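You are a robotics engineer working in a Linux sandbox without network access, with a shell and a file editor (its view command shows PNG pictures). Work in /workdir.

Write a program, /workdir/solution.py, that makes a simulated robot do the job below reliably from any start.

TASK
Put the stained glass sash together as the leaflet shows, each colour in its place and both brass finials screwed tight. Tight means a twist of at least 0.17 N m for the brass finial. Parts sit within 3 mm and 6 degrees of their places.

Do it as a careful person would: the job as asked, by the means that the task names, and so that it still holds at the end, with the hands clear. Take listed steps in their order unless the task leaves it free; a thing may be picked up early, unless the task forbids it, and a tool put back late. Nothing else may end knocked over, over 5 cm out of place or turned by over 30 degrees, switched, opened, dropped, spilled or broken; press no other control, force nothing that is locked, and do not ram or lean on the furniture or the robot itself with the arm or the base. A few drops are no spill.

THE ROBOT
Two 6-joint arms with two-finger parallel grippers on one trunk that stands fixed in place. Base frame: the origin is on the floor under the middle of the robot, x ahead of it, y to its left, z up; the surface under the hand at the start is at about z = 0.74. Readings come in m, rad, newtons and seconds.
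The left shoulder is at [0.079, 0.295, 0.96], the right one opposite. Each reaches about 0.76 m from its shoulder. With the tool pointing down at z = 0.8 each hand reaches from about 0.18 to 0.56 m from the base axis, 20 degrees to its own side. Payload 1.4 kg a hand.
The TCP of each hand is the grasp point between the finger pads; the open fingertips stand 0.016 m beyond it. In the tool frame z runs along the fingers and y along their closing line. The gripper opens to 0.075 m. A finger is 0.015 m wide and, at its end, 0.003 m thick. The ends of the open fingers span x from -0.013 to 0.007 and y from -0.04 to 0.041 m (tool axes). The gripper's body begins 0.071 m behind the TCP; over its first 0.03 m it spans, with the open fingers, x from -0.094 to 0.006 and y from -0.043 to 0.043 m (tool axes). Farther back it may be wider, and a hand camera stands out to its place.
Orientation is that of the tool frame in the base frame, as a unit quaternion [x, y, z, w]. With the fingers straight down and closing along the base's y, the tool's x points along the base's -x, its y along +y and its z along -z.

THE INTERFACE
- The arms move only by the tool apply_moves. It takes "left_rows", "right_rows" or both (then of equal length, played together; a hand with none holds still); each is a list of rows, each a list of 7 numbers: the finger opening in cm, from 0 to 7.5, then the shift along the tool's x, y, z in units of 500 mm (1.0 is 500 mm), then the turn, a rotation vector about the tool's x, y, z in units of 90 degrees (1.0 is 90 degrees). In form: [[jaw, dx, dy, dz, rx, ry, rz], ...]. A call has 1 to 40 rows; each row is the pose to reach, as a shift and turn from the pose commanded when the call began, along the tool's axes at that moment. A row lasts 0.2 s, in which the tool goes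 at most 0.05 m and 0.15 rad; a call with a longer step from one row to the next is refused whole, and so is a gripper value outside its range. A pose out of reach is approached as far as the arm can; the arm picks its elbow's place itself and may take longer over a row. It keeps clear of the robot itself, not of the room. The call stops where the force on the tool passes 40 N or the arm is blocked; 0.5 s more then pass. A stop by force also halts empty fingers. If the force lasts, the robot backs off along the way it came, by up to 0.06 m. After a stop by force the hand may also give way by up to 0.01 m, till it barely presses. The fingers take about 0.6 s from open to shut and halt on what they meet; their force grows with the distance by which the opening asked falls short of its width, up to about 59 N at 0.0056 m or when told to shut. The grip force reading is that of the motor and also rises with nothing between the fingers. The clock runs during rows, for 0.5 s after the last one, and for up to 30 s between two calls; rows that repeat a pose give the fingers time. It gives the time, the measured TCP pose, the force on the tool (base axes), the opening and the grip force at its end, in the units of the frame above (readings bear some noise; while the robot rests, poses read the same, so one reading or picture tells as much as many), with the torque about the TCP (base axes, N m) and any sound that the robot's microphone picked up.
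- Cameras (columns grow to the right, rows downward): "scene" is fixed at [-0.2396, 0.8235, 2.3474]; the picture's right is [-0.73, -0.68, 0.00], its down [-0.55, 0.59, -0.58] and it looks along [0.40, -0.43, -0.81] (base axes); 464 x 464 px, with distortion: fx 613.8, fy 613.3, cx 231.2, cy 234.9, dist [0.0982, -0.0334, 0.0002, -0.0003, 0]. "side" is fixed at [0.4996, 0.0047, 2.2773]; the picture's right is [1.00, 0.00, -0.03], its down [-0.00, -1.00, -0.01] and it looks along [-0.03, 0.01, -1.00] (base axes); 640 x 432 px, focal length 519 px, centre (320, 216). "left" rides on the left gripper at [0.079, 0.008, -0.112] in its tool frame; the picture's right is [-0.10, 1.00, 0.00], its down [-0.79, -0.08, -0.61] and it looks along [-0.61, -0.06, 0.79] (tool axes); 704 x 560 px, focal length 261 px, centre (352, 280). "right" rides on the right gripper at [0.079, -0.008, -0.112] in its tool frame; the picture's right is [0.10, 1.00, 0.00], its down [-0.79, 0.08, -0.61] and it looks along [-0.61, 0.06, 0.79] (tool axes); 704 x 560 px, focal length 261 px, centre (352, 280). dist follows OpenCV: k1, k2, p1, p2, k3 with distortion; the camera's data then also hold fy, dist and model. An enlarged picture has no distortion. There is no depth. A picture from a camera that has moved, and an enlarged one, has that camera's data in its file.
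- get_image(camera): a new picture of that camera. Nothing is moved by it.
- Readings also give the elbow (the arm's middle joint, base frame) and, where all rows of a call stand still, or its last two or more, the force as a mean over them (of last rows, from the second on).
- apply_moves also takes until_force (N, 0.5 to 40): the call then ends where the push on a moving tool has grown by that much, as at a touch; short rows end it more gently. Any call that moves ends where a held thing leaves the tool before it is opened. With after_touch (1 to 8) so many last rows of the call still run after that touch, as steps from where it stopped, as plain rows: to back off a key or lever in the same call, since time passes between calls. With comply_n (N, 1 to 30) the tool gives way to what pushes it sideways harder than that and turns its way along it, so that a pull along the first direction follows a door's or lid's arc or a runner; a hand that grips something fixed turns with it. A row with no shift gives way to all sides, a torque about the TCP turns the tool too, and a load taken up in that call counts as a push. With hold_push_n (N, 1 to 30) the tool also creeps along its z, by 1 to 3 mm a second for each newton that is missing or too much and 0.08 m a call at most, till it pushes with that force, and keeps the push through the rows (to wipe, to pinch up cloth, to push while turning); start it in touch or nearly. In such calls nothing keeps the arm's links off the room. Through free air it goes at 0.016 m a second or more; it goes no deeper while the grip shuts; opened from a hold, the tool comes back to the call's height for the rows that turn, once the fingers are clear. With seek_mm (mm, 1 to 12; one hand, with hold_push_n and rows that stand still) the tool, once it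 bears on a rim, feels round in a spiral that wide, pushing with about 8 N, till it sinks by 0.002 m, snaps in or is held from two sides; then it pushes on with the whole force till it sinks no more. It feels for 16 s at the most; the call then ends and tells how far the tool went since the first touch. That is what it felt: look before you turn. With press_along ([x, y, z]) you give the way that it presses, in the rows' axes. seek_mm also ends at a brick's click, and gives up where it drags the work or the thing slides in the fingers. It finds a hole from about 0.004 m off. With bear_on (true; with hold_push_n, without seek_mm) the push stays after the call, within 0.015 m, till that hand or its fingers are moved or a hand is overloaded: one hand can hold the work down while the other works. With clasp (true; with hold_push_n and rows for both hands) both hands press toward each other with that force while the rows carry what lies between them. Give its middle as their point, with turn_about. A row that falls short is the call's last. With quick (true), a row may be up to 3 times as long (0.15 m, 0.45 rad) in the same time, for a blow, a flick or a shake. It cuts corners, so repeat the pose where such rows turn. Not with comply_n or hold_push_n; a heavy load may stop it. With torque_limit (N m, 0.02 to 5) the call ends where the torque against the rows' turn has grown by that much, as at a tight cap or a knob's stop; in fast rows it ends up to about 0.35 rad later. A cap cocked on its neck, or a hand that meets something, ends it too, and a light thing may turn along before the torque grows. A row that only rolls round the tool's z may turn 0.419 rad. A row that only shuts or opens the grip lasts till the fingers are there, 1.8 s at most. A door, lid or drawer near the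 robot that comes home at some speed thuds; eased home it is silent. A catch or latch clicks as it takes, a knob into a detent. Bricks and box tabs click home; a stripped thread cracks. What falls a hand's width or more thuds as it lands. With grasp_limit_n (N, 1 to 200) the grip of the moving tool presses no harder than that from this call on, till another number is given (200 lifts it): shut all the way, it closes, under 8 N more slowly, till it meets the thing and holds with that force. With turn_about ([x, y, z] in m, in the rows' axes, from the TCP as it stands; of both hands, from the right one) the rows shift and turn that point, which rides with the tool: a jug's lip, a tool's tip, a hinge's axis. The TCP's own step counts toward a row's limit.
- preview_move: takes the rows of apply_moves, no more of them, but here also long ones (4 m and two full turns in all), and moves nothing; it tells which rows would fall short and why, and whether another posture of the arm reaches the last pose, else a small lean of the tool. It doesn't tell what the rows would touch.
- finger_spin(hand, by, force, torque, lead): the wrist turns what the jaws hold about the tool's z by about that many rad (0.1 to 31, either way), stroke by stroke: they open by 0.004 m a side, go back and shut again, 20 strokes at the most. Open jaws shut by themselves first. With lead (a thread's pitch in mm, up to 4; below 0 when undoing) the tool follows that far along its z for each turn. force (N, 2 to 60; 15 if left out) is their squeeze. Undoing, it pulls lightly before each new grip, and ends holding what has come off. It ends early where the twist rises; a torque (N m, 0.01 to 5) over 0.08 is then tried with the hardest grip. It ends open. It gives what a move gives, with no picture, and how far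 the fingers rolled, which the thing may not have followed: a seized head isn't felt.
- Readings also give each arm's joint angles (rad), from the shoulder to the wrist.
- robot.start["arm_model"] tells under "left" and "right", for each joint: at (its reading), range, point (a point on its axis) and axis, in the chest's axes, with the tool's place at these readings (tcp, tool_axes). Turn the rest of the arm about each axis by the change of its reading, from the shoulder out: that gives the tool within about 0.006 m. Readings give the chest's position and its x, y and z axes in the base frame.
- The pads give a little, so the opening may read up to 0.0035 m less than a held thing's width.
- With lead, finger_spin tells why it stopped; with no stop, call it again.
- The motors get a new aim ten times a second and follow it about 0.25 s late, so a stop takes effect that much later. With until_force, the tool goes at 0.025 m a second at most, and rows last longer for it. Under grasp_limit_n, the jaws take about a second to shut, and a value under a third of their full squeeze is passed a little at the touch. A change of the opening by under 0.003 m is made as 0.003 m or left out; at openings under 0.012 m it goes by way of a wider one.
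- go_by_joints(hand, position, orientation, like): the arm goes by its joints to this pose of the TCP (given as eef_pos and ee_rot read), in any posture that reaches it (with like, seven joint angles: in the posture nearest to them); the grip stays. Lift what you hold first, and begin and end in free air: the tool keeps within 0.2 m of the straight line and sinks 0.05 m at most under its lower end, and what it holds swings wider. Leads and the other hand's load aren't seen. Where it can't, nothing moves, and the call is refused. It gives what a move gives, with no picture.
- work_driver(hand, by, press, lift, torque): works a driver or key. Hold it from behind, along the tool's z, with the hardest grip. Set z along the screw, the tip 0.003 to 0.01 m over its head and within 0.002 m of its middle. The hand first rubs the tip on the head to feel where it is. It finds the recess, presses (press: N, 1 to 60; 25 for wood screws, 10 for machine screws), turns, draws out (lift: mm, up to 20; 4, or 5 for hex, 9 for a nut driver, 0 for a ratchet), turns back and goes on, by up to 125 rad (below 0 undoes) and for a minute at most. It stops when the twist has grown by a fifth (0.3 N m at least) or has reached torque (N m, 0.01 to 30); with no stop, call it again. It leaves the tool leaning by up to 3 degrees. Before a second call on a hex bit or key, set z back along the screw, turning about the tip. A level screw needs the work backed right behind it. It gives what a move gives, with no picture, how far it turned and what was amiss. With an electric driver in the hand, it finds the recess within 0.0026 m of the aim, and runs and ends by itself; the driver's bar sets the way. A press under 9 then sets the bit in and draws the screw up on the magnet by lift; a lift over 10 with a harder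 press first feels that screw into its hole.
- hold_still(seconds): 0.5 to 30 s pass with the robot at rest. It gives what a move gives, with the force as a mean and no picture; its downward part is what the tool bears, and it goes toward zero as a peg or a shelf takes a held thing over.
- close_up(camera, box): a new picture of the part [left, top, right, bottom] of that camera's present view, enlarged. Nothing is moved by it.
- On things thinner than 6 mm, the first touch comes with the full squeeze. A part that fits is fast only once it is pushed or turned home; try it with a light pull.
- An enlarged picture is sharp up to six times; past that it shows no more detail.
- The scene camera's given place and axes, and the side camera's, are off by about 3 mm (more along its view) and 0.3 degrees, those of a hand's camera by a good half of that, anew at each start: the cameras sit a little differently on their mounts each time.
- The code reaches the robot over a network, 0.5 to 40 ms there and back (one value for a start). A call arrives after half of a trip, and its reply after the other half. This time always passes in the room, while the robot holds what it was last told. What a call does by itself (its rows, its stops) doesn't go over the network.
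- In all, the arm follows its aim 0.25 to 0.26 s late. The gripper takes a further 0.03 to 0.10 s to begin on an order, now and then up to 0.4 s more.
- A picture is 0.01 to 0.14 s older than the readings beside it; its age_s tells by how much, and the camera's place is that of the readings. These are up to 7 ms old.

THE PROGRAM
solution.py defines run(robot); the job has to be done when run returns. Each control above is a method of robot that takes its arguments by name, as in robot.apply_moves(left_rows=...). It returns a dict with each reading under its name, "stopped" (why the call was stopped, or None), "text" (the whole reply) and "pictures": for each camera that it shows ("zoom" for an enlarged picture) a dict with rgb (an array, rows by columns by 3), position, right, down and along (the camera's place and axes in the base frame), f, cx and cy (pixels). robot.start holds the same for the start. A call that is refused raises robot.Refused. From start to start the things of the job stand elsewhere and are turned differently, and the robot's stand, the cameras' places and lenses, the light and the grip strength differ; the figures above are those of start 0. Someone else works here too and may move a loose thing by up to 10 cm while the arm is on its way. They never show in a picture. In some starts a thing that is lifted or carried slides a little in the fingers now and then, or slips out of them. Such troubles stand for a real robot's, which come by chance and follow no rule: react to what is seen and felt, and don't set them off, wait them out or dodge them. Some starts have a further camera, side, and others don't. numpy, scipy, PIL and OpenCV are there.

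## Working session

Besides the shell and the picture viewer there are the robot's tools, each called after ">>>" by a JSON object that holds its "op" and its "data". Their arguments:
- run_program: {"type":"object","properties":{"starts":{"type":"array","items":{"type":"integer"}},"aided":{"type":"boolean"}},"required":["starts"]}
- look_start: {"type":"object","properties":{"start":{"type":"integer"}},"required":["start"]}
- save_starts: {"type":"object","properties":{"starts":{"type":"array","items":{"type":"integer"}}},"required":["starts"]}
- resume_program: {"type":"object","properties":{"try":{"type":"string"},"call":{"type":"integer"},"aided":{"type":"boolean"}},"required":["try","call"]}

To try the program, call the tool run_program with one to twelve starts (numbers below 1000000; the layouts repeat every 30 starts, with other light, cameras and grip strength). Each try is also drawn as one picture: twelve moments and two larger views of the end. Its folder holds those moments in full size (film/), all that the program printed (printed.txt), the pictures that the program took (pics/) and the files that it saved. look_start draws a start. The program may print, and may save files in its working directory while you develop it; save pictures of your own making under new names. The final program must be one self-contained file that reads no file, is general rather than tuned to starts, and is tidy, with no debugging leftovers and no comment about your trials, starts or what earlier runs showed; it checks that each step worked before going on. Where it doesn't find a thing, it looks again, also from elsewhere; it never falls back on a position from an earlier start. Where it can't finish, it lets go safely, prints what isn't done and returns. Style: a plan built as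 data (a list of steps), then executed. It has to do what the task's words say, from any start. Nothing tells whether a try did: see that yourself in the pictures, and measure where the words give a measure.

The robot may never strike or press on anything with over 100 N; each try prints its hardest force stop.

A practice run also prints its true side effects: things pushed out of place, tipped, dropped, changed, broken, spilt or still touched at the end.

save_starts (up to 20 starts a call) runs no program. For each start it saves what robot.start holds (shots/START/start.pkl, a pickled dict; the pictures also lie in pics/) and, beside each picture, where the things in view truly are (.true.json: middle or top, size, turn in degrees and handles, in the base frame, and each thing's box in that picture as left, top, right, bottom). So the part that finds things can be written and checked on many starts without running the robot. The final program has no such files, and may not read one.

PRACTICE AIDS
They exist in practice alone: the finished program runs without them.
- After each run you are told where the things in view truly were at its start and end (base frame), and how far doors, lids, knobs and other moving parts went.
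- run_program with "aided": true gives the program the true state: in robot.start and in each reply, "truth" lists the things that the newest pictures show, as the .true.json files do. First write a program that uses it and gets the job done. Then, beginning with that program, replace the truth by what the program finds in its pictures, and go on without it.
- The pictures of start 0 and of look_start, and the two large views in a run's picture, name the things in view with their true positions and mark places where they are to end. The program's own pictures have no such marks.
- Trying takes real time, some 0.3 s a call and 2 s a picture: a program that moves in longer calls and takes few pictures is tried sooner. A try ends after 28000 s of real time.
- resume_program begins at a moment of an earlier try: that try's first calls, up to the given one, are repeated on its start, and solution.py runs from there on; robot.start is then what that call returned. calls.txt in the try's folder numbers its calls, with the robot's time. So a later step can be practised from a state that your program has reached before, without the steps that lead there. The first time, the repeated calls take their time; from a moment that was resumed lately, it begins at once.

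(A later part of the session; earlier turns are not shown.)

```bash
cd /workdir && cat src/f_*.py src/g_*.py src/h_*.py
```

```text
# ---------------------------------------------------------------------------------------------------------------------
# Searching. Pixels are sorted by their hue, as log(red / green) and log(blue / green) less those of the table; a group of
# parts is then tried at many poses against the pixels that no known body explains.

HUES = np.array([[TABLE, 0, 0], [TABLE, 0.08, -0.07], [PAPER, 0.22, -0.14], [PAPER, 0.34, -0.27], [WOOD, 0.52, -0.46],
                 [WOOD, 0.66, -0.62], [BRASS, 0.18, -0.4], [BRASS, 0.22, -0.6], [BRASS, 0.38, -0.66], [BRASS, 0.5, -0.98],
                 [YELLOW, 0.53, -1.35], [RED, 1.35, -0.2], [GREEN, -0.6, -0.65], [BLUE, -0.15, 0.45]])
FINIAL_LYING = shift([-9 * MM, 0, 12.3 * MM]) @ turn(Y, np.pi / 2)
RESTS = {"finial": [FINIAL_LYING, np.eye(4)],
         "cross bar": [np.eye(4), shift([0, 7 * MM, 10 * MM]) @ turn(X, np.pi / 2)],
         "head rail": [np.eye(4), shift([0, 10 * MM, 15 * MM]) @ turn(X, np.pi / 2)],
         "upright": [shift([-85 * MM, 0, 10 * MM]) @ turn(Y, np.pi / 2), shift([0, 85 * MM, 12 * MM]) @ turn(X, np.pi / 2)],
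         **{colour + " pane": [shift([0, 32 * MM, 2 * MM]) @ turn(X, np.pi / 2)] for colour in GLASS}}
CONTENTS = {"rack": [("blue pane", shift([0, k * RACK_PITCH * MM, 6 * MM])) for k in (-1, 0, 1)],
            "block": [("upright", shift([0, s * 35 * MM, 6 * MM])) for s in (-1, 1)]}
SPOTS = grid(np.arange(0.1, 1.2, 0.01), np.arange(-1, 1, 0.01), [TABLE_Z]).reshape(110, 200, 3)


def rest_of(kind, T):
    """The way of lying or standing that is nearest to a pose."""
    rest = max(RESTS.get(kind, [np.eye(4)]), key=lambda rest: abs(rest[2, :3] @ T[2, :3]))
    return turn(X, np.pi * (rest[2, :3] @ T[2, :3] < 0)) @ rest


def at_rest(kind, T):
    """The pose in which a body comes to rest on the table when it is let go at T."""
    rest = rest_of(kind, T)
    T = T @ inverse(rest)
    yaw = np.arctan2(T[1, 0] - T[0, 1], T[0, 0] + T[1, 1])
    T = shift([*T[:2, 3], 0]) @ turn(Z, yaw % np.pi if kind == "frame" else yaw) @ rest
    return shift((TABLE_Z - apply(T, SHAPES[kind].box)[:, 2].min()) * Z) @ T


def log_colours(view):
    logs = np.log(cv2.blur(view.rgb, (3, 3)) + np.float32(8))
    return logs - logs[..., [1]] * [1, 0, 1]


def at_points(view, image, points, outside):
    """What an image of a view holds at points of the room."""
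    pixels, depths = view.project(points)
    column, row = np.moveaxis(np.clip(np.rint(pixels), 0, view.size - 1).astype(int), -1, 0)
    return np.where(view.shows(pixels, depths), image[row, column], outside)


def table_colour(view):
    points = grid(np.arange(0.3, 0.6, 0.01), np.arange(-0.5, 0.5, 0.01), [TABLE_Z])
    colours = np.column_stack([at_points(view, channel, points, np.nan) for channel in np.moveaxis(log_colours(view), -1, 0)])
    colours = colours[~np.isnan(colours[:, 0])]
    return np.median(colours[np.argsort(colours[:, 0] - colours[:, 2])[:len(colours) // 2]], axis=0)


def materials_in(view):
    """The material of each pixel. What is grey and dark may be the robot, and so may hide anything."""
    colours = log_colours(view) - view.camera.table_colour
    labels = HUES[cdist(colours[..., ::2].reshape(-1, 2), HUES[:, 1:]).argmin(axis=1), 0].astype(np.uint8).reshape(colours.shape[:2])
    return np.where((labels == PAPER) & (colours[..., 1] < 0.15), np.uint8(UNKNOWN), labels)


def silhouette(view, parts):
    """The pixels that some solids, each with its pose, cover."""
    covered = np.zeros(view.size[::-1], np.uint8)
    for solids, T in parts:
        for hull in solids.hulls:
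            pixels, depths = view.project(apply(T, hull.points))
            if depths.min() > 0.03:
                cv2.fillConvexPoly(covered, cv2.convexHull(np.rint(pixels).astype(np.int32)), 1)
    return covered


def unexplained(view, labels, scene):
    """The materials of the pixels, with those of the known parts blanked out."""
    covered = silhouette(view, [(body.shape.rough, T) for body, T in scene.poses(scene.all("leaflet")).items()])
    size = 2 * int(view.f / 130) + 1
    return np.where((cv2.dilate(covered, np.ones((size, size))) > 0) & (labels != TABLE), np.uint8(UNKNOWN), labels)


def largest_patch(marks):
    """The spots of SPOTS that make up the largest solid patch of the marked ones."""
    _, pieces, sizes, _ = cv2.connectedComponentsWithStats(cv2.morphologyEx(np.uint8(marks), cv2.MORPH_OPEN, np.ones((4, 4))))
    return SPOTS[pieces == 1 + np.argmax([*sizes[1:, -1], 0])]


class Template:
    """Points in a body at rest and in those it carries, which should show their materials, and points round it, which shouldn't."""

    def __init__(self, group, rest):
        self.group, self.rest, self.material = group, rest, group[0].shape.material
        parts = [(body.shape, rest @ inverse(group[0].pose()) @ body.pose()) for body in group]
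        self.inner = [(shape.material, apply(T, shape.inner)) for shape, T in parts]
        self.corners = np.vstack([apply(T, shape.box) for shape, T in parts])
        foot = bounding_box(self.corners[:8])[[0, 2, 6, 4]] * [1, 1, 0]
        self.radius = np.linalg.norm(np.ptp(foot, axis=0)) / 2
        foot += np.sign(foot - foot.mean(axis=0)) * 0.014
        self.ring = np.vstack([along(a, b, self.radius / 3) for a, b in zip(foot, np.roll(foot, 1, axis=0))])

    def scores(self, view, maps, spots, yaws):
        """How well the pixels bear out each pose, by spot and yaw; 1 at best."""
        def mean(material, points):
            turned = apply(turn(Z, yaws), points)
            return np.vstack([at_points(view, maps[material], some[:, None, None] + turned, 0).mean(axis=-1)
                              for some in np.array_split(spots, 1 + len(spots) * turned.size // 1000000)])

        inside = np.mean([mean(material, points) for material, points in self.inner], axis=0)
        return (inside - 0.7 * mean(PAPER, self.ring)) * np.minimum(1, mean(TABLE, self.ring) / 0.4)

    def search(self, scene, view, labels):
        """The best few poses on the table, each with its score."""
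        labels = unexplained(view, labels, scene)
        maps = {TABLE: labels == TABLE, PAPER: np.isin(labels, (self.material, PAPER))}
        for material, _ in self.inner:
            matching = np.isin(labels, list(GLASS.values()) if material in GLASS.values() else material)
            maps[material] = cv2.GaussianBlur(np.where(matching, 1, -1.0 * np.isin(labels, (TABLE, PAPER))), (0, 0), 1)
        step, size = max(self.radius / 14, 4 * MM), int(view.f * self.radius) | 1
        spots, yaws = grid(np.arange(0.15, 0.95, step), np.arange(-0.8, 0.8, step), [TABLE_Z]), np.arange(0, 2 * np.pi, step / self.radius)
        near = np.min([cv2.dilate(np.uint8(maps[material] > 0.3), np.ones((size, size))) for material in (self.material, TABLE)], axis=0)
        spots = spots[(at_points(view, near, spots + 0.01 * Z, 0) > 0) & (scene.inside_table(spots) > self.radius ** 2 * 2)]
        scores = self.scores(view, maps, spots, yaws) if len(spots) else np.zeros(1)
        found = []
        while len(found) < 4 and scores.max() > 0.1:
            k, j = np.unravel_index(scores.argmax(), scores.shape)
            fine_spots, fine_yaws = spots[k] + step / 3 * grid(range(-3, 4), range(-3, 4), [0]), yaws[j] + np.linspace(-1, 1, 7) * step / self.radius
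            fine = self.scores(view, maps, fine_spots, fine_yaws)
            best = np.unravel_index(fine.argmax(), fine.shape)
            found.append((fine[best], shift(fine_spots[best[0]]) @ turn(Z, fine_yaws[best[1]])))
            scores[np.linalg.norm(spots - spots[k], axis=1) < max(0.025, self.radius / 4)] = 0
        return found

    def refined(self, scene, view, labels, T):
        """For a small part in a close view, the pose near T whose silhouette covers most of what isn't table."""
        labels = unexplained(view, labels, scene)
        evidence = np.select([labels == self.material, labels == TABLE], [1, -1], 0.1).astype(np.float32)
        shape, best = self.group[0].shape, (0, T)
        for P in T @ turn(Z, np.arange(0, 360, 10) * DEG):
            drawn = silhouette(view, [(shape, P @ self.rest)])
            x, y, w, h = cv2.boundingRect(drawn)
            if drawn.any():
                _, score, _, (left, top) = cv2.minMaxLoc(cv2.matchTemplate(evidence, np.float32(drawn[y:y + h, x:x + w]), cv2.TM_CCORR))
                rays = view.rays(view.project(P[None, :3, 3])[0] + [[0, 0], [left - x, top - y]])
                way = np.diff(rays / rays[:, 2:] * (TABLE_Z - view.camera.pose()[2, 3]), axis=0)[0]
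                if score > best[0] and np.linalg.norm(way) < 0.03:
                    best = score, shift(way) @ P
        return best[1]


def glass_of(view, labels, T):
    """The kind of the pane that stands at T."""
    seen = at_points(view, labels, apply(T, grid(np.linspace(-0.03, 0.03, 15), [0], np.linspace(0.04, 0.06, 6))), UNKNOWN)
    return max(GLASS, key=lambda colour: np.sum(seen == GLASS[colour])) + " pane"


# ---------------------------------------------------------------------------------------------------------------------
# Grasps: poses of the tool in a part's axes. A rough grasp isn't square to the part; it serves only to fetch it nearer.

Grasps = namedtuple("Grasps", "poses points widths openings costs rough")
FINGERTIP, PADS = np.array([1.5, 0, 16]) * MM, np.zeros(3)
MASSES = {"frame": 0.38, "rail": 0.11, "upright": 0.04, "finial": 0.07, "bar": 0.01, "pane": 0.05}


def grasp_family(width, points, tilts, yaws=(0, 180), leans=(0,), best_tilt=0, by=FINGERTIP, cost=0.0, rough_opening=None,
                 axes=np.eye(4)):
    """Grasps that bring the tool's point 'by' to one of the points (mm); a tilt turns the fingers away from the camera."""
    angles = grid(yaws, tilts, leans)
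    point, (yaw, tilt, lean) = np.repeat(points, len(angles), axis=0), np.tile(angles.T, len(points))
    poses = shift(point * MM) @ turn(Z, yaw * DEG) @ turn(X, lean * DEG) @ turn(Y, np.pi - tilt * DEG) @ shift(-by)
    each = np.ones(len(poses))
    return Grasps(inverse(axes) @ poses, apply(inverse(axes), point * MM), width * MM * each, (rough_opening or width + 16) * MM * each,
                  cost + ((tilt - best_tilt) / 45) ** 2 + (lean / 12) ** 2, each * bool(rough_opening) > 0)


def joined(*families):
    return Grasps(*map(np.concatenate, zip(*families)))


def chosen(grasps, which):
    return Grasps(*(field[which] for field in grasps))


def askew(angle):
    return angle, -angle, 180 + angle, 180 - angle


def make_grasps():
    stiles, shaft, tilts = grid((-134.5, 134.5), [0], (70, 105, 140)), grid([0], [0], (75, 95, 115, 135)), np.arange(-30, 51, 5)
    pane = grasp_family(4, grid(np.arange(-24, 25, 3), [0], [54]), np.arange(-15, 31, 5), best_tilt=10)
    slots, lying = (-RACK_PITCH, 0, RACK_PITCH), dict(by=FINGERTIP / 2, axes=FINIAL_LYING)
    return {
        "upright": joined(grasp_family(24, shaft, np.arange(-55, 56, 10), best_tilt=25, by=PADS),
                          grasp_family(20, shaft, np.arange(-55, 56, 10), (90, 270), best_tilt=25, by=PADS, cost=0.1)),
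        "cross bar": joined(grasp_family(20, grid(np.arange(-18, 19, 6), [0], [7.5]), tilts, best_tilt=10),
                            grasp_family(20, [[0, 0, 7.5]], tilts[2::2], leans=(-17, -9, 9, 17), cost=1, rough_opening=33),
                            grasp_family(20, [[0, 0, 7.5]], tilts[6::2], askew(20), (-9, 0, 9), cost=2, rough_opening=46),
                            grasp_family(20, [[0, 0, 7]], tilts[6::2], askew(40), cost=4, rough_opening=66)),
        "head rail": grasp_family(30, grid(np.arange(-90, 91, 15), [0], [6]), np.arange(-20, 41, 10)),
        "finial": joined(grasp_family(24, [[0, 0, 4]], [0], np.arange(0, 360, 30)),
                         grasp_family(24, [[0, 0, 9]], (-20, 20, 30, 40), np.arange(0, 360, 30), by=FINGERTIP / 2),
                         grasp_family(24, [[-1.5, 0, 15]], tilts, **lying),
                         grasp_family(24, [[-1.5, 0, 15]], tilts, askew(15), cost=1, rough_opening=44, **lying),
                         grasp_family(24, [[-1.5, 0, 15]], tilts, askew(30), cost=2, rough_opening=46, **lying),
                         grasp_family(32, [[7, 0, 15]], tilts, (90, 270) + askew(75), cost=3, rough_opening=52, **lying)),
        "frame": joined(grasp_family(40, grid(np.arange(-30, 31, 15), [0], [13]), np.arange(-10, 31, 10)),
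                        grasp_family(27, stiles, np.arange(-10, 71, 10), (90, 270), best_tilt=30, by=PADS, cost=0.5),
                        grasp_family(24, stiles, np.arange(0, 71, 10), best_tilt=30, by=PADS, cost=3)),
        "rack": grasp_family(19.8, grid((-20, 0, 20), slots, [11]), np.arange(-20, 31, 10), leans=(-8, -4, 0, 4, 8)),
        "hooked pane": grasp_family(16, grid([0], slots, [56]), (0, 10), leans=(-30, -22, -14, 14, 22, 30), rough_opening=34),
        **{name + " pane": pane for name in GLASS}}


GRASPS = make_grasps()
FINIAL_GRASP = GRASPS["finial"].poses[0]


def posture_costs(q):
    """Grows near the ends of the joints; infinite for postures out of reach."""
    tight = np.maximum(0, [0.75 - q[..., 2], 4 * (q[..., 3] - 1.42), np.abs(q[..., 5]) - 1.75])
    return np.nan_to_num(2 * tight.sum(axis=0), nan=np.inf, posinf=np.inf)


def reach_costs(arm, T, grasps, standing, lift, costs, enough):
    """Adds to each grasp's cost that of taking or leaving a body at T, and of lifting it from there. The cheapest grasps are
    checked till enough of them are found free; the cost of all others is infinite."""
    tools, checked = T @ grasps.poses, np.full(len(costs), np.inf)
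    able = np.flatnonzero(np.isfinite(costs) & (tools[:, 2, 2] < -0.3))
    out = way_out(tools[able])
    q = arm.solve(shift(np.array([0 * out, 0.02 * out, 0.045 * out, 0 * out + lift * Z])) @ tools[able])
    costs = costs[able] + posture_costs(q).max(axis=0)
    order = np.argsort(costs)[:np.isfinite(costs).sum()]
    for k in np.split(order, range(enough, len(order), 30)):
        for postures in (q[:1], q[1:]):
            if len(k):
                openings = np.tile(grasps.openings[able[k]], len(postures))
                gap = hand_gaps(arm, postures[:, k].reshape(-1, 6), openings, standing, 2 * MM).reshape(-1, len(k)).min(axis=0)
                costs[k] += 150 * np.maximum(0, 6 * MM - gap)
                k = k[gap > 2.5 * MM]
        checked[able[k]] = costs[k]
        if np.isfinite(checked).sum() >= enough:
            break
    return checked


# ---------------------------------------------------------------------------------------------------------------------
# Looking and moving about.

REST = np.array([-0.6, -0.1, 1.3, 1.45, np.pi / 2, 0])
TRAVEL_PACE = 0.042


class Lost(Trouble):
    def __init__(self, body):
        super().__init__(f"the {body} isn't where it was")
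        self.body = body


def corners(*bodies):
    return np.vstack([apply(body.pose(), body.shape.box) for body in bodies])


def unsettle(body, mm):
    """Allows that a body has shifted by about so many mm: between the fingers, with its holder, or on the table."""
    if isinstance(body.carrier, Arm):
        body.loosen(doubt([mm, 0.1 * mm, mm], [0.2 * mm, 1.2 * mm, 0.2 * mm]), inverse(body.relative()))
    elif body.carrier:
        body.loosen(doubt([0.3, 0.2, 0.1], 0.2) * max(1, mm))
        unsettle(body.carrier, mm)
    else:
        body.loosen(table_doubt(body.pose(), mm, min(mm * 0.05 / body.shape.radius, 30)))


class Hands:
    def __init__(self, robot):
        self.robot, self.scene = robot, Scene(robot)
        self.arms = self.scene.arms

    def picture(self, camera, points=None, border=0.02):
        """A view from a camera, enlarged to the points and a border round them."""
        whole = camera.whole
        corner, size = np.zeros(2), whole.size
        if points is not None:
            pixels, depths = whole.project(points)
            reach = border * whole.f / max(depths.min(), 0.05)
            low, high = np.clip([pixels.min(axis=0) - reach, pixels.max(axis=0) + reach], 0, whole.size)
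            size = whole.size * np.clip(np.max((high - low) / whole.size), 1 / 6, 1)
            corner = np.clip((low + high - size) / 2, 0, whole.size - size)
        if size[0] > 0.8 * whole.size[0] and camera.carrier:
            reply, name = self.robot.get_image(camera=camera.kind), camera.kind
        else:
            reply, name = self.robot.close_up(camera=camera.kind, box=np.r_[corner, corner + size].astype(int).tolist()), "zoom"
        return View(reply["pictures"][name], camera)

    def locate(self, bodies, arms, spots=None, leeway=0.7, needed=1.0):
        """Looks at bodies, or at spots of them, and corrects the model. They are expected to have shifted by a leeway (mm).
        The first body has to be seen; the others may lie out of sight."""
        scene = self.scene
        views = [self.picture(arm.camera, spot) for arm in arms for spot in spots or [corners(*bodies)]]
        before, tried = scene.save(), []
        for mm in (leeway, 4, 11):
            for body in bodies:
                unsettle(body, mm)
            supports = fit(scene, views, scene.bodies)
            shares = [certainty(supports, body) if body in supports or body is bodies[0] else 2.1 for body in bodies]
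            tried.append((np.mean(shares) - 0.1 * len(tried) - 9 * (min(shares) < needed), shares, scene.save()))
            scene.restore(before)
            if min(shares) > 2:
                break
        _, shares, after = max(tried, key=lambda result: result[0])
        if min(shares) < needed:
            raise Lost(bodies[np.argmin(shares)])
        scene.restore(after)

    def travel(self, arm, goal, alone=False):
        """Goes to a posture through free air; the other arm makes way if it has to."""
        other = arm.other
        if np.isnan(goal).any():
            raise Trouble(f"the {arm} can't reach that far")
        if np.abs(goal - arm.q).max() < 0.02:
            return
        if arm.astray:
            arm.resume()
        way = np.linspace(arm.q, goal, 8)[1:]
        if not alone and arm_gaps(arm, way, other.balls()).min() < ARMS_APART + 0.045 and not self.scene.held(other):
            self.travel(other, REST, alone=True)
        arm.follow(find_path(self.scene, arm, goal), TRAVEL_PACE)

    def withdraw(self, arm, way):
        """Backs an open hand off in a straight line till nothing is between its fingers."""
        tools = shift(np.arange(0.02, 0.15, 0.01)[:, None] * way) @ arm.pose()
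        q = arm.solve(tools, margin=0.4)
        reached = ~np.isnan(q).any(axis=1)
        if reached.any():
            clear = hand_gaps(arm, q[reached], 0, self.scene.poses()) > 0.015
            arm.glide(tools[reached][clear.argmax() if clear.any() else -1])

    def watch(self, arm, points, busy=(), along=None, distances=(0.25, 0.3, 0.35, 0.42)):
        """Brings a hand's camera to where it sees the points, best along a line, clear of the other arm's busy postures."""
        scene, other, target = self.scene, arm.other, points.mean(axis=0)
        heading, dip, distance, roll, aside = grid(np.arange(0, 360, 15) * DEG, np.array([15, 30, 45, 60, 80]) * DEG, distances,
                                                   (-0.9, -0.45, 0, 0.45, 0.9), (0, 15 * DEG)).T
        eyes = shift(target) @ turn(Z, heading) @ turn(Y, np.pi / 2 + dip) @ shift(-distance[:, None] * Z)
        q = arm.solve(eyes @ turn(Z, roll) @ turn(Y, aside) @ shift(-arm.camera.local[:3, 3]), margin=1.5)
        q = np.vstack([q[~np.isnan(q).any(axis=1)], arm.q])
        cameras = arm.links(q)[:, 6] @ arm.camera.local
        sights = apply(inverse(cameras), [target])[:, 0]
        costs = 3 * np.linalg.norm(sights, axis=1) + 0.15 * np.linalg.norm(q - arm.q, axis=1) + 0.2 * np.any(q != arm.q, axis=1)
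        costs[(unit(sights) @ unit(np.array([0, -0.45, 1])) < 0.93) | (sights[:, 2] < 0.8 * min(distances) - 0.03)] = np.inf
        if along is not None:
            costs += 2 * (1 - (unit(target - cameras[:, :3, 3]) @ along) ** 2)
        hiding, standing = other.balls(), scene.poses()
        balls = np.vstack([hiding, *[other.balls(posture) for posture in busy if not np.isnan(posture).any()]])
        for k in np.argsort(costs)[:np.isfinite(costs).sum()]:
            eye = cameras[k, :3, 3]
            if (np.mean(ball_hits(eye, points - eye, hiding) > 1) > 0.7 and arm_gaps(arm, q[k][None], balls)[0] > ARMS_APART + 0.005
                    and hand_gaps(arm, q[k][None], arm.width, standing)[0] > 0.02):
                self.travel(arm, q[k], alone=True)
                return [arm]
        return []
```

```bash
cd /workdir && cat src/i_*.py src/j_*.py
```

```text
# ---------------------------------------------------------------------------------------------------------------------
# The steps of the leaflet. A part's seat lies at x along the frame and z above the table. The other numbers are heights
# over the seat: at 'entry' the part first meets the frame, at 'inside' it can't catch on anything any more, and from
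# 'fall' on it may be let go, where the wedge-shaped fingers can't follow it down between the uprights. All in mm.
# A finial's seat is the start of its thread.

Step = namedtuple("Step", "kind x z entry inside fall")
RAIL_SURFACE, THREAD = STILE_TOP + 20, 5.8
STEPS = [
    *[Step("upright", x, 9, 17, 9, 0) for x in (-MORTISE_X, MORTISE_X)],
    *[Step(colour + " pane", x, 26, 137, 129, 48) for colour, x in (("blue", BAY_X), ("red", 0), ("blue", -BAY_X))],
    *[Step("cross bar", x, 86.7, 76.3, 68, 30) for x in (-BAY_X, 0, BAY_X)],
    *[Step(colour + " pane", x, 97.4, 65.6, 58, 0) for colour, x in (("yellow", BAY_X), ("green", 0), ("yellow", -BAY_X))],
    Step("head rail", 0, STILE_TOP, 32, 3.5, 0),
    *[Step("finial", x, RAIL_SURFACE + THREAD, 6.2, 2.7, 0) for x in (-STUD_X, STUD_X)],
]


def seat_of(step, height=0.0):
    return shift([step.x * MM, 0, step.z * MM + height])


def twists_of(kind):
    """The turns about the upright axis that leave a part as it is."""
    return turn(Z, np.arange(0, 360, 15 if kind == "finial" else 180) * DEG)


# ---------------------------------------------------------------------------------------------------------------------
# Planning, on tables of poses: which hand takes a part and how, and what has to be moved first to bring it in reach.

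Carry = namedtuple("Carry", "body arm grasp goal cost")
Placed = namedtuple("Placed", "shape name")
LEVEL_LOADS, FIXTURES = ("frame", "rack"), ("rack", "block", "leaflet")


def slides(body, grasp):
    """Whether a load is slid over the table, as the grasp couldn't hold it level."""
    return body.kind in LEVEL_LOADS and grasp.widths < 0.025


def lift_of(body):
    return 0.024 if isinstance(body.carrier, Body) else 0.008


def moved(standing, body, T):
    """The poses after a body has been put at T, along with what it carries."""
    change = T @ inverse(standing[body])
    riders = [b for b, P in standing.items() if b is body or isinstance(b, Body) and b.rides_on(body)
              and np.allclose(inverse(standing[body]) @ P, inverse(body.pose()) @ b.pose(), atol=0.01)]
    return {**standing, **{b: change @ standing[b] for b in riders}}


def without(standing, body):
    return {b: T for b, T in standing.items() if not (isinstance(b, Body) and b.rides_on(body))}


def built_before(step):
    """The frame and the parts that are in it when a step begins, in the frame's axes."""
    return {Placed(SHAPES["frame"], None): np.eye(4), **{Placed(SHAPES[s.kind], s): seat_of(s) for s in STEPS[:STEPS.index(step)]}}


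def lowest_heights(step, grasps, opening):
    """For each grasp (in the seat's axes), how near to the seat the hand can bring the part; infinite if not near enough."""
    heights = np.r_[np.arange(0, step.fall + 1, 2), np.linspace(step.fall + 8, step.entry + 20, 3)] * MM
    built, hand = built_before(step), hand_balls(opening)
    free = np.ones(len(grasps), bool)
    lowest = np.full(len(grasps), np.inf)
    for height in heights[::-1]:
        free[free] = gaps(apply(seat_of(step, height) @ grasps[free], hand[:, :3]), hand[:, 3], built) > 1.5 * MM
        lowest[free & (height <= step.fall * MM)] = height
    return lowest


def stroke_angles(arm, seat):
    """The longest clockwise run of angles, 200 degrees at the most, at which a hand can hold a finial on its stud."""
    angles = np.arange(360, -360, -5) * DEG
    q = arm.solve(seat @ shift([[-THREAD * MM * Z], [0.03 * Z]]) @ turn(Z, angles) @ FINIAL_GRASP)
    able = np.flatnonzero(np.isfinite(posture_costs(q)).all(axis=0))
    run = max(np.split(able, np.flatnonzero(np.diff(able) > 1) + 1), key=len)
    spare = max(0, len(run) - 41) // 2
    return angles[run[spare:len(run) - spare]]


class Planner:
    def __init__(self, scene, frame):
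        self.scene, self.frame, self.falls, self.seats, self.site = scene, frame, {}, {}, np.eye(4)
        self.random, self.variety = np.random.default_rng(0), 0.0

    def taking_costs(self, arm, body, grasps, standing, costs, enough):
        """The cost of each grasp for taking a body; varied after a failure, so that another way gets its turn."""
        costs = costs + self.random.uniform(0, self.variety, len(costs))
        return reach_costs(arm, standing[body], grasps, standing, lift_of(body), costs, enough)

    def seat_costs(self, arm, step, site):
        """The cost of each twist and grasp of the part for setting it into the frame at that site."""
        grasps = GRASPS[step.kind]
        poses, square = twists_of(step.kind)[:, None] @ grasps.poses, ~grasps.rough
        if step not in self.falls:
            self.falls[step] = np.full(poses.shape[:2], np.inf)
            falls = lowest_heights(step, poses[:, square].reshape(-1, 4, 4), grasps.widths[square].max() + 4 * MM)
            self.falls[step][:, square] = falls.reshape(len(poses), -1)
        if not np.array_equal(site, self.site):
            self.site, self.seats = site, {}
        if (arm, step) not in self.seats:
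            liking = {"head rail": 15 * np.abs(grasps.points[:, 0]), "upright": 8 * grasps.points[:, 2], "finial": grasps.poses[:, 2, 2] + 1}
            costs = grasps.costs + liking.get(step.kind, 0) + 80 * self.falls[step]
            able = np.isfinite(costs)
            heights = np.array([self.falls[step][able], np.full(able.sum(), (step.entry + 22) * MM)])
            q = arm.solve(site @ shift(heights[..., None] * Z) @ seat_of(step) @ poses[able], margin=1.3)
            costs[able] += posture_costs(q).max(axis=0) + 0.1 * np.nan_to_num(np.abs(q[0, :, 4] - np.pi / 2))
            self.seats[arm, step] = costs
        return self.seats[arm, step]

    def fitting(self, step, part, standing):
        """The best way to take a part and set it into the frame, or None."""
        site, grasps, twists, ways = standing[self.frame], GRASPS[part.kind], twists_of(part.kind), []
        for arm in self.scene.arms:
            costs = self.seat_costs(arm, step, site)
            least = costs.min(axis=0)
            costs = costs + self.taking_costs(arm, part, grasps, standing, least, 4) - np.where(np.isfinite(least), least, 0)
            twist, k = np.unravel_index(np.argsort(costs, axis=None)[:min(16, np.isfinite(costs).sum())], costs.shape)
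            if len(k):
                q = arm.solve(site @ seat_of(step, step.entry * MM) @ twists[twist] @ grasps.poses[k], margin=0)
                free = hand_gaps(arm, q, grasps.widths[k], without(standing, part)) > 0
                ways += [Carry(part, arm, chosen(grasps, j), twists[i], costs[i, j]) for i, j in zip(twist[free], k[free])]
        return min(ways, key=lambda way: way.cost, default=None)

    def level_path(self, arm, body, grasp, standing, goal):
        """Poses along which a heavy body can be carried level to the goal, or None."""
        start, others = standing[body], without(standing, body)
        load, step, share = load_points(self.scene, body), as_twist(inverse(start) @ goal), np.linspace(0, 1, 25)
        leads = (1, 2, 0.5) if abs(step[5]) > 0.3 else (1,)
        for height, lead in itertools.product((0.001,) if slides(body, grasp) else (0.008, 0.045, 0.07, 0.1), leads):
            poses = shift(height * Z) @ start @ shift(np.outer(share, step[:3])) @ turn(Z, share ** lead * step[5])
            q = arm.solve(poses @ grasp.poses)
            if np.isnan(q).any() or np.abs(np.diff(q, axis=0)).max() > 0.5:
                continue
            room = np.minimum(gaps(apply(poses, load), 0, others), hand_gaps(arm, q, grasp.widths, others, 0.02))
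            if np.all(room > np.minimum(0.012, np.minimum(room[0] + 0.03 * share, room[-1] + 0.03 * share[::-1]) - 3 * MM)):
                return poses
        return None

    def carrying(self, body, standing, goals, worth=lambda goal: 0, grasps=None, enough=1):
        """The best way to carry a body to one of the first few goals that will do; worth(goal) is the cost of leaving it there."""
        grasps, takes, found = grasps or GRASPS[body.kind], [], []
        for arm in self.scene.arms:
            costs = self.taking_costs(arm, body, grasps, standing, grasps.costs, 40)
            able = np.flatnonzero(np.isfinite(costs))
            if len(able) and len(goals):
                q = arm.solve(goals[:, None] @ grasps.poses[able[::1 + len(able) * len(goals) // 8000]])
                takes.append((arm, costs, np.isfinite(posture_costs(q)).any(axis=1)))
        for k in np.flatnonzero(np.any([reach for _, _, reach in takes] or [[False]], axis=0))[:50]:
            after, ways = moved(standing, body, goals[k]), []
            for arm, costs, reach in takes:
                total = reach_costs(arm, goals[k], grasps, after, 0.02, costs, 6) if reach[k] else []
                ways += [Carry(body, arm, chosen(grasps, j), goals[k], total[j]) for j in np.flatnonzero(np.isfinite(total))]
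            further = worth(goals[k]) if ways else np.inf
            for way in sorted(ways, key=lambda way: way.cost)[:8] if np.isfinite(further) else []:
                if body.kind not in LEVEL_LOADS or self.level_path(way.arm, body, way.grasp, standing, way.goal) is not None:
                    found.append(way._replace(cost=way.cost + further))
                    break
            if len(found) >= enough:
                break
        return min(found, key=lambda way: way.cost, default=None)

    def free_places(self, body, rest, worlds):
        """Poses on the table that keep clear of everything in each of these worlds; the handier ones first."""
        spots = grid(np.arange(0.24, 0.62, 0.02), np.arange(-0.56, 0.57, 0.02), [TABLE_Z])
        goals = (shift(spots) @ turn(Z, self.random.uniform(0, 2 * np.pi, (4, len(spots))))).reshape(-1, 4, 4) @ rest
        points = apply(goals, body.shape.skin[::1 + len(body.shape.skin) // 30])
        goals[:, 2, 3] += TABLE_Z - points[..., 2].min(axis=1)
        points[..., 2] = TABLE_Z + 4 * MM
        room = np.min([gaps(points, 0.02, without(world, body)) + 0.02 for world in worlds], axis=0)
        reach = np.min([np.abs(np.linalg.norm(goals[:, :2, 3] - arm_base(hand)[:2], axis=1) - 0.37) for hand in SIDE], axis=0)
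        costs = 4 * reach - 20 * room + np.abs(goals[:, 1, 3]) + self.random.uniform(0, 0.4, len(goals))
        usable = np.flatnonzero((room > 0.022) & (self.scene.inside_table(points).min(axis=1) > 0.03))
        return goals[usable[np.argsort(costs[usable])]]

    def errand(self, step, part, now, later, reserved):
        """A move, to be made now, that brings a part nearer to being fitted when the table looks as it will later."""
        def fitted_from(goal):
            way = self.fitting(step, part, {**later, part: goal})
            return way.cost if way else np.inf

        def taken_from(goal):
            return min(self.taking_costs(arm, part, grasps, {**now, part: goal}, np.where(grasps.rough, np.inf, grasps.costs), 2).min()
                       for arm in fitters)

        grasps = GRASPS[part.kind]
        fitters = [arm for arm in self.scene.arms if np.isfinite(self.seat_costs(arm, step, later[self.frame])).any()]
        rest = rest_of(part.kind, now[part]) if part.kind == "finial" else np.eye(4)
        goals = self.free_places(part, rest, [now, {**later, **reserved}])
        near = [np.linalg.norm(goals[:, :2, 3] - arm_base(arm.hand)[:2], axis=1) < 0.53 for arm in fitters]
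        move = self.carrying(part, now, goals[np.any(near, axis=0)], fitted_from, enough=3)
        if not move:
            goals = self.free_places(part, rest, [now])
            near = [np.linalg.norm(goals[:, :2, 3] - arm_base(arm.hand)[:2], axis=1) < 0.53 for arm in fitters]
            move = self.carrying(part, now, goals[np.any(near, axis=0)], taken_from, enough=3)
        return move

    def station(self, rack, jobs, standing):
        """The nearest place for a rack from which its panes can be fitted with ease, or else the first few of them."""
        nearer, aside, yaw = grid(np.arange(0, 0.22, 0.01), np.arange(-0.09, 0.091, 0.015), (-0.25, 0, 0.25)).T
        order = np.argsort(np.hypot(nearer, 1.3 * aside) + 0.1 * np.abs(yaw))
        goals = (shift(np.column_stack([-nearer, aside, 0 * yaw])) @ standing[rack] @ turn(Z, yaw))[order]
        points = apply(goals, rack.shape.skin[::4])
        goals = goals[(gaps(points, 0, without(standing, rack)) > 0.015) & (self.scene.inside_table(points).min(axis=1) > 0.02)]
        easy = []
        for step, pane in jobs:
            able = {arm: np.isfinite(self.seat_costs(arm, step, standing[self.frame])).any(axis=0) for arm in self.scene.arms}
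            easy.append(np.any([(posture_costs(arm.solve(goals[:, None] @ pane.relative() @ GRASPS[pane.kind].poses[k][::1 + k.sum() // 20]))
                                 < 0.1).any(axis=1) for arm, k in able.items()], axis=0))
        for count in range(len(jobs), 0, -1):
            for goal in goals[np.all(easy[:count], axis=0)][:60:2]:
                if all(self.fitting(step, pane, moved(standing, rack, goal)) for step, pane in jobs[:count]):
                    return goal
        return None

    def sliding(self, rack, standing, goals):
        """A way to slide a rack to one of the goals; where its cleats are out of reach, to draw it nearer by the top of a pane."""
        hooks, T = GRASPS["hooked pane"], standing[rack]
        hooks = chosen(hooks, gaps(apply(T, hooks.points)[:, None], 0, standing) < 0)
        nearer = T @ shift(np.outer((0.07, 0.055, 0.04), -np.sign(T[0, 1]) * Y))
        nearer = nearer[gaps(apply(nearer, rack.shape.skin), 0, without(standing, rack)) > 0.01]
        far = goals[0, 0, 3] < T[0, 3] - 0.04
        return self.carrying(rack, standing, goals) or far and self.carrying(rack, standing, nearer, grasps=hooks)

    def jobs(self, steps, standing):
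        """Gives each step its part: of a kind, the farther left a part stands, the farther left its seat."""
        parts = {}
        for kind in {step.kind for step in steps}:
            loose = sorted((body for body in self.scene.all(kind) if body.carrier is not self.frame), key=lambda b: standing[b][1, 3])
            parts.update(zip(sorted((step for step in steps if step.kind == kind), key=lambda step: step.x), loose))
        return [(step, parts[step]) for step in steps]

    def targets(self, site, jobs, now):
        """Where the frame and the racks have to go, as far as they aren't there, and the room to be kept free for that."""
        targets, reserved = {}, {}
        fixed = {body: T for body, T in moved(now, self.frame, site).items() if body.kind in FIXTURES + ("frame",) or body.carrier}
        if site is not now[self.frame]:
            targets[self.frame] = reserved[Placed(self.frame.shape, 0)] = site
        for rack in self.scene.all("rack"):
            panes = [(step, pane) for step, pane in jobs if pane.carrier is rack]
            goal = None if all(self.fitting(step, pane, fixed) for step, pane in panes) else self.station(rack, panes, fixed)
            if goal is not None:
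                targets[rack] = goal
                reserved.update({Placed(rack.shape, (rack, k)): T for k, T in enumerate(between(now[rack], goal, 3))})
        return targets, reserved

    def heavy_move(self, body, goal, now):
        if body is not self.frame:
            return self.sliding(body, now, goal[None])
        is_empty = not any(other.carrier is body for other in self.scene.bodies)
        return self.carrying(body, now, goal @ twists_of("frame")[:1 + is_empty], enough=2)

    def preparation(self, site, jobs, now):
        """The moves that make room, bring the parts in reach and the frame to the site, and how many steps are left in doubt."""
        (targets, reserved), moves, stuck = self.targets(site, jobs, now), [], set()
        while True:
            later, move, blocked = dict(now), None, []
            for body, goal in targets.items():
                later = moved(later, body, goal)
            for step, part in jobs:
                in_the_way = not part.carrier and gaps(apply(now[part], part.shape.skin)[None], 0, reserved)[0] < 0.014
                if part not in stuck and (in_the_way or not self.fitting(step, part, later)):
                    move = not part.carrier and sum(m.body is part for m in moves) < 3 and self.errand(step, part, now, later, reserved)
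                    if move:
                        break
                    stuck.add(part)
                blocked += [part] * bool(in_the_way)
                later[part] = site @ seat_of(step)
            for body, goal in reversed(targets.items()):
                if not move and gaps(apply(goal, body.shape.skin)[None], 0, without(now, body))[0] > 8 * MM:
                    move = self.heavy_move(body, goal, now)
            if not move or len(moves) > 16:
                return moves, len(jobs) if self.frame in targets else len(stuck) + 2 * len(targets)
            if move.body in targets and not (move.grasp.rough and move.body.kind == "rack"):
                targets.pop(move.body)
                reserved = {key: T for key, T in reserved.items() if key.name not in ((move.body, 0), (move.body, 1), (move.body, 2))}
            if move.body.kind in LEVEL_LOADS or blocked:
                stuck = set()
            moves.append(move)
            now = moved(now, move.body, site if move.body is self.frame else move.goal)

    def sites(self, standing):
        """Places for the frame, the most promising first."""
        x, y, yaw = grid(np.arange(0.33, 0.455, 0.01), np.arange(-0.1, 0.101, 0.0125), np.arange(70, 111, 10) * DEG).T
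        sites = shift(np.column_stack([x, y, 0 * x + TABLE_Z])) @ turn(Z, yaw)
        points = apply(sites, self.frame.shape.skin[self.frame.shape.skin[:, 2] < 0.01][::2])
        costs = 12 * np.abs(x - 0.37) + 6 * np.abs(y) + 1.5 * np.abs(yaw - np.pi / 2)
        costs[self.scene.inside_table(points).min(axis=1) < 0.02] = np.inf
        for body, T in without(standing, self.frame).items():
            if body.carrier is None:
                room = gaps(points, 0.02, {body: T}) + 0.02
                costs += np.where(room < 0.012, np.inf, 30 * (0.05 - room)) if body.kind in FIXTURES else 0.4 * (room < 0.012) + 0.3 * (room < 0.035)
        tried = np.zeros((0, 3))
        for k in np.argsort(costs)[:np.isfinite(costs).sum()]:
            if np.all(np.linalg.norm((tried - [x[k], y[k], yaw[k]]) * [1, 1, 0.12], axis=1) > 0.024):
                tried = np.vstack([tried, [x[k], y[k], yaw[k]]])
                yield sites[k]

    def serves(self, site, steps):
        """Whether the seats of these steps are in reach with the frame at that site, and the finials can be turned there."""
        arms = self.scene.arms
        return (all(any(len(stroke_angles(arm, site @ seat_of(step))) > 15 for arm in arms) for step in STEPS[-2:])
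                and all(any(np.isfinite(self.seat_costs(arm, step, site)).any() for arm in arms) for step in steps))

    def best_preparation(self, steps, earlier_site):
        """A site for the frame, and the moves that make everything ready for these steps there."""
        now, plans = self.scene.poses(), []
        sites = (site for site in itertools.chain([now[self.frame], earlier_site], self.sites(now)) if self.serves(site, steps))
        for site in itertools.islice(sites, 8):
            moves, doubtful = self.preparation(site, self.jobs(steps, now), now)
            plans.append((doubtful, site, moves))
            if not doubtful:
                break
        if not plans:
            raise Trouble("there is no room for the frame")
        return min(plans, key=lambda plan: plan[0])[1:]


# ---------------------------------------------------------------------------------------------------------------------
# Finding the things on the table.

THINGS = ["frame", "rack", "rack", "block", "head rail"] + 3 * ["cross bar"] + 2 * ["finial"]
LOOKOUTS = np.array([[0.1, -0.3, 1.7, 1.5, np.pi / 2, 0], [0.6, 0, 1.45, 1.5, np.pi / 2, 0], [-0.1, 0.45, 1, 1.5, np.pi / 2, -0.5],
                     [-0.75, 0.3, 1.1, 1.5, np.pi / 2, -0.9], [0.9, 0.4, 1.05, 1.5, np.pi / 2, -0.5],
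                     [-0.3, 0.5, 0.95, 1.5, np.pi / 2, 0.6], [0.3, 0.5, 0.95, 1.5, np.pi / 2, 0.4],
                     [-0.35, 0.05, 1.35, 1.5, np.pi / 2, -0.2]])
LIKELY, PROVEN = 0.35, 0.38


class Surveyor(Hands):
    def __init__(self, robot):
        super().__init__(robot)
        self.missing, self.marks = [], []
        for kind in THINGS:
            base = Body(self.scene.filter, kind, None, np.eye(4), doubt(0, 0))
            self.missing.append([base] + [Body(self.scene.filter, name, base, local, doubt([1, 0.4, 0.2], [1.2, 0.4, 1]))
                                          for name, local in CONTENTS.get(kind, [])])

    def lose(self, body):
        """Takes a body out of the scene, with all that it carries, to be searched for."""
        group = [body] + [other for other in self.scene.bodies if other.carrier is body]
        self.scene.bodies = [other for other in self.scene.bodies if other not in group]
        self.missing.append(group)

    def overview(self, arm):
        """A whole view from a hand's camera, fitted to the known bodies, and the materials of its pixels; None if it doesn't fit."""
        view, before = self.picture(arm.camera), self.scene.save()
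        if arm.camera.table_colour is None:
            arm.camera.table_colour = table_colour(view)
        supports = fit(self.scene, [view], self.scene.bodies)
        if supports and np.median(list(supports.values())) < PROVEN:
            self.scene.restore(before)
            return view, None
        labels = materials_in(view)
        self.marks.append(at_points(view, labels, SPOTS, UNKNOWN))
        trusted = np.array(self.marks[min(2, len(self.marks) // 3):])
        self.scene.table = ConvexHull(largest_patch((trusted == TABLE).any(axis=0))[:, :2]).equations
        return view, labels

    def prove(self, template, view, T):
        """Looks closely at a likely pose, and adds the group to the scene if its edges are there."""
        scene, group, base, before = self.scene, template.group, template.group[0], self.scene.save()
        close = self.picture(view.camera, apply(T, template.corners))
        labels = materials_in(close)
        if template.radius < 0.05:
            T = template.refined(scene, close, labels, T)
        base.put(None, at_rest(base.kind, T @ template.rest), table_doubt(template.rest, 60, 12))
        for pane in group[1:] if base.kind == "rack" else []:
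            pane.kind = glass_of(close, labels, pane.pose())
        scene.bodies += group
        supports = fit(scene, [view, close], group, within=min(0.012, template.radius / 12))
        if min(supports.get(base, 0), np.mean([supports.get(body, 0) for body in group])) > PROVEN:
            return True
        scene.restore(before)
        return False

    def look_for_missing(self, arm, fallen):
        """Searches a hand's view for what is missing; what has fallen may lie in any way."""
        view, labels = self.overview(arm)
        absent = set()
        for group in list(self.missing) if labels is not None else []:
            kind = group[0].kind
            for rest in RESTS.get(kind, [np.eye(4)])[:None if fallen else 1] if kind not in absent else []:
                template = Template(group, rest)
                found = template.search(self.scene, view, labels) if template.radius > 0.05 or self.scene.bodies else []
                if any(score > LIKELY and self.prove(template, view, T) for score, T in found):
                    self.missing.remove(group)
                    break
            else:
                absent.add(kind)

    def look_round(self, least, fallen):
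        """Looks from one place after another till nothing is missing."""
        for number, (posture, arm) in enumerate(itertools.product(LOOKOUTS, self.arms)):
            if number >= least and not self.missing:
                return
            self.travel(arm, posture)
            self.look_for_missing(arm, fallen)
        if self.missing:
            raise Trouble("not found: " + ", ".join(group[0].kind for group in self.missing))

    def survey(self):
        """Finds the table, the things on it and the leaflet's stand, which hides a patch of the table."""
        self.look_round(8, False)
        marks = np.array(self.marks[2:])
        patch = largest_patch((marks == PAPER).any(axis=0) & (marks != TABLE).all(axis=0) & (self.scene.inside_table(SPOTS) > 0))
        if len(patch) > 50:
            hull = ConvexHull(patch[:, :2])
            front = np.argmin(np.ptp(patch[hull.simplices, 1], axis=1) * hull.equations[:, 0])
            yaw = np.arctan2(hull.equations[front, 0], -hull.equations[front, 1])
            T = shift(patch[hull.simplices[front, 0]]) @ turn(Z, yaw)
            x, y, _ = apply(inverse(T), patch).T
            self.scene.add("leaflet", None, T @ shift((x[y < 0.04].min() + x[y < 0.04].max()) / 2 * X), doubt(0, 0))
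```

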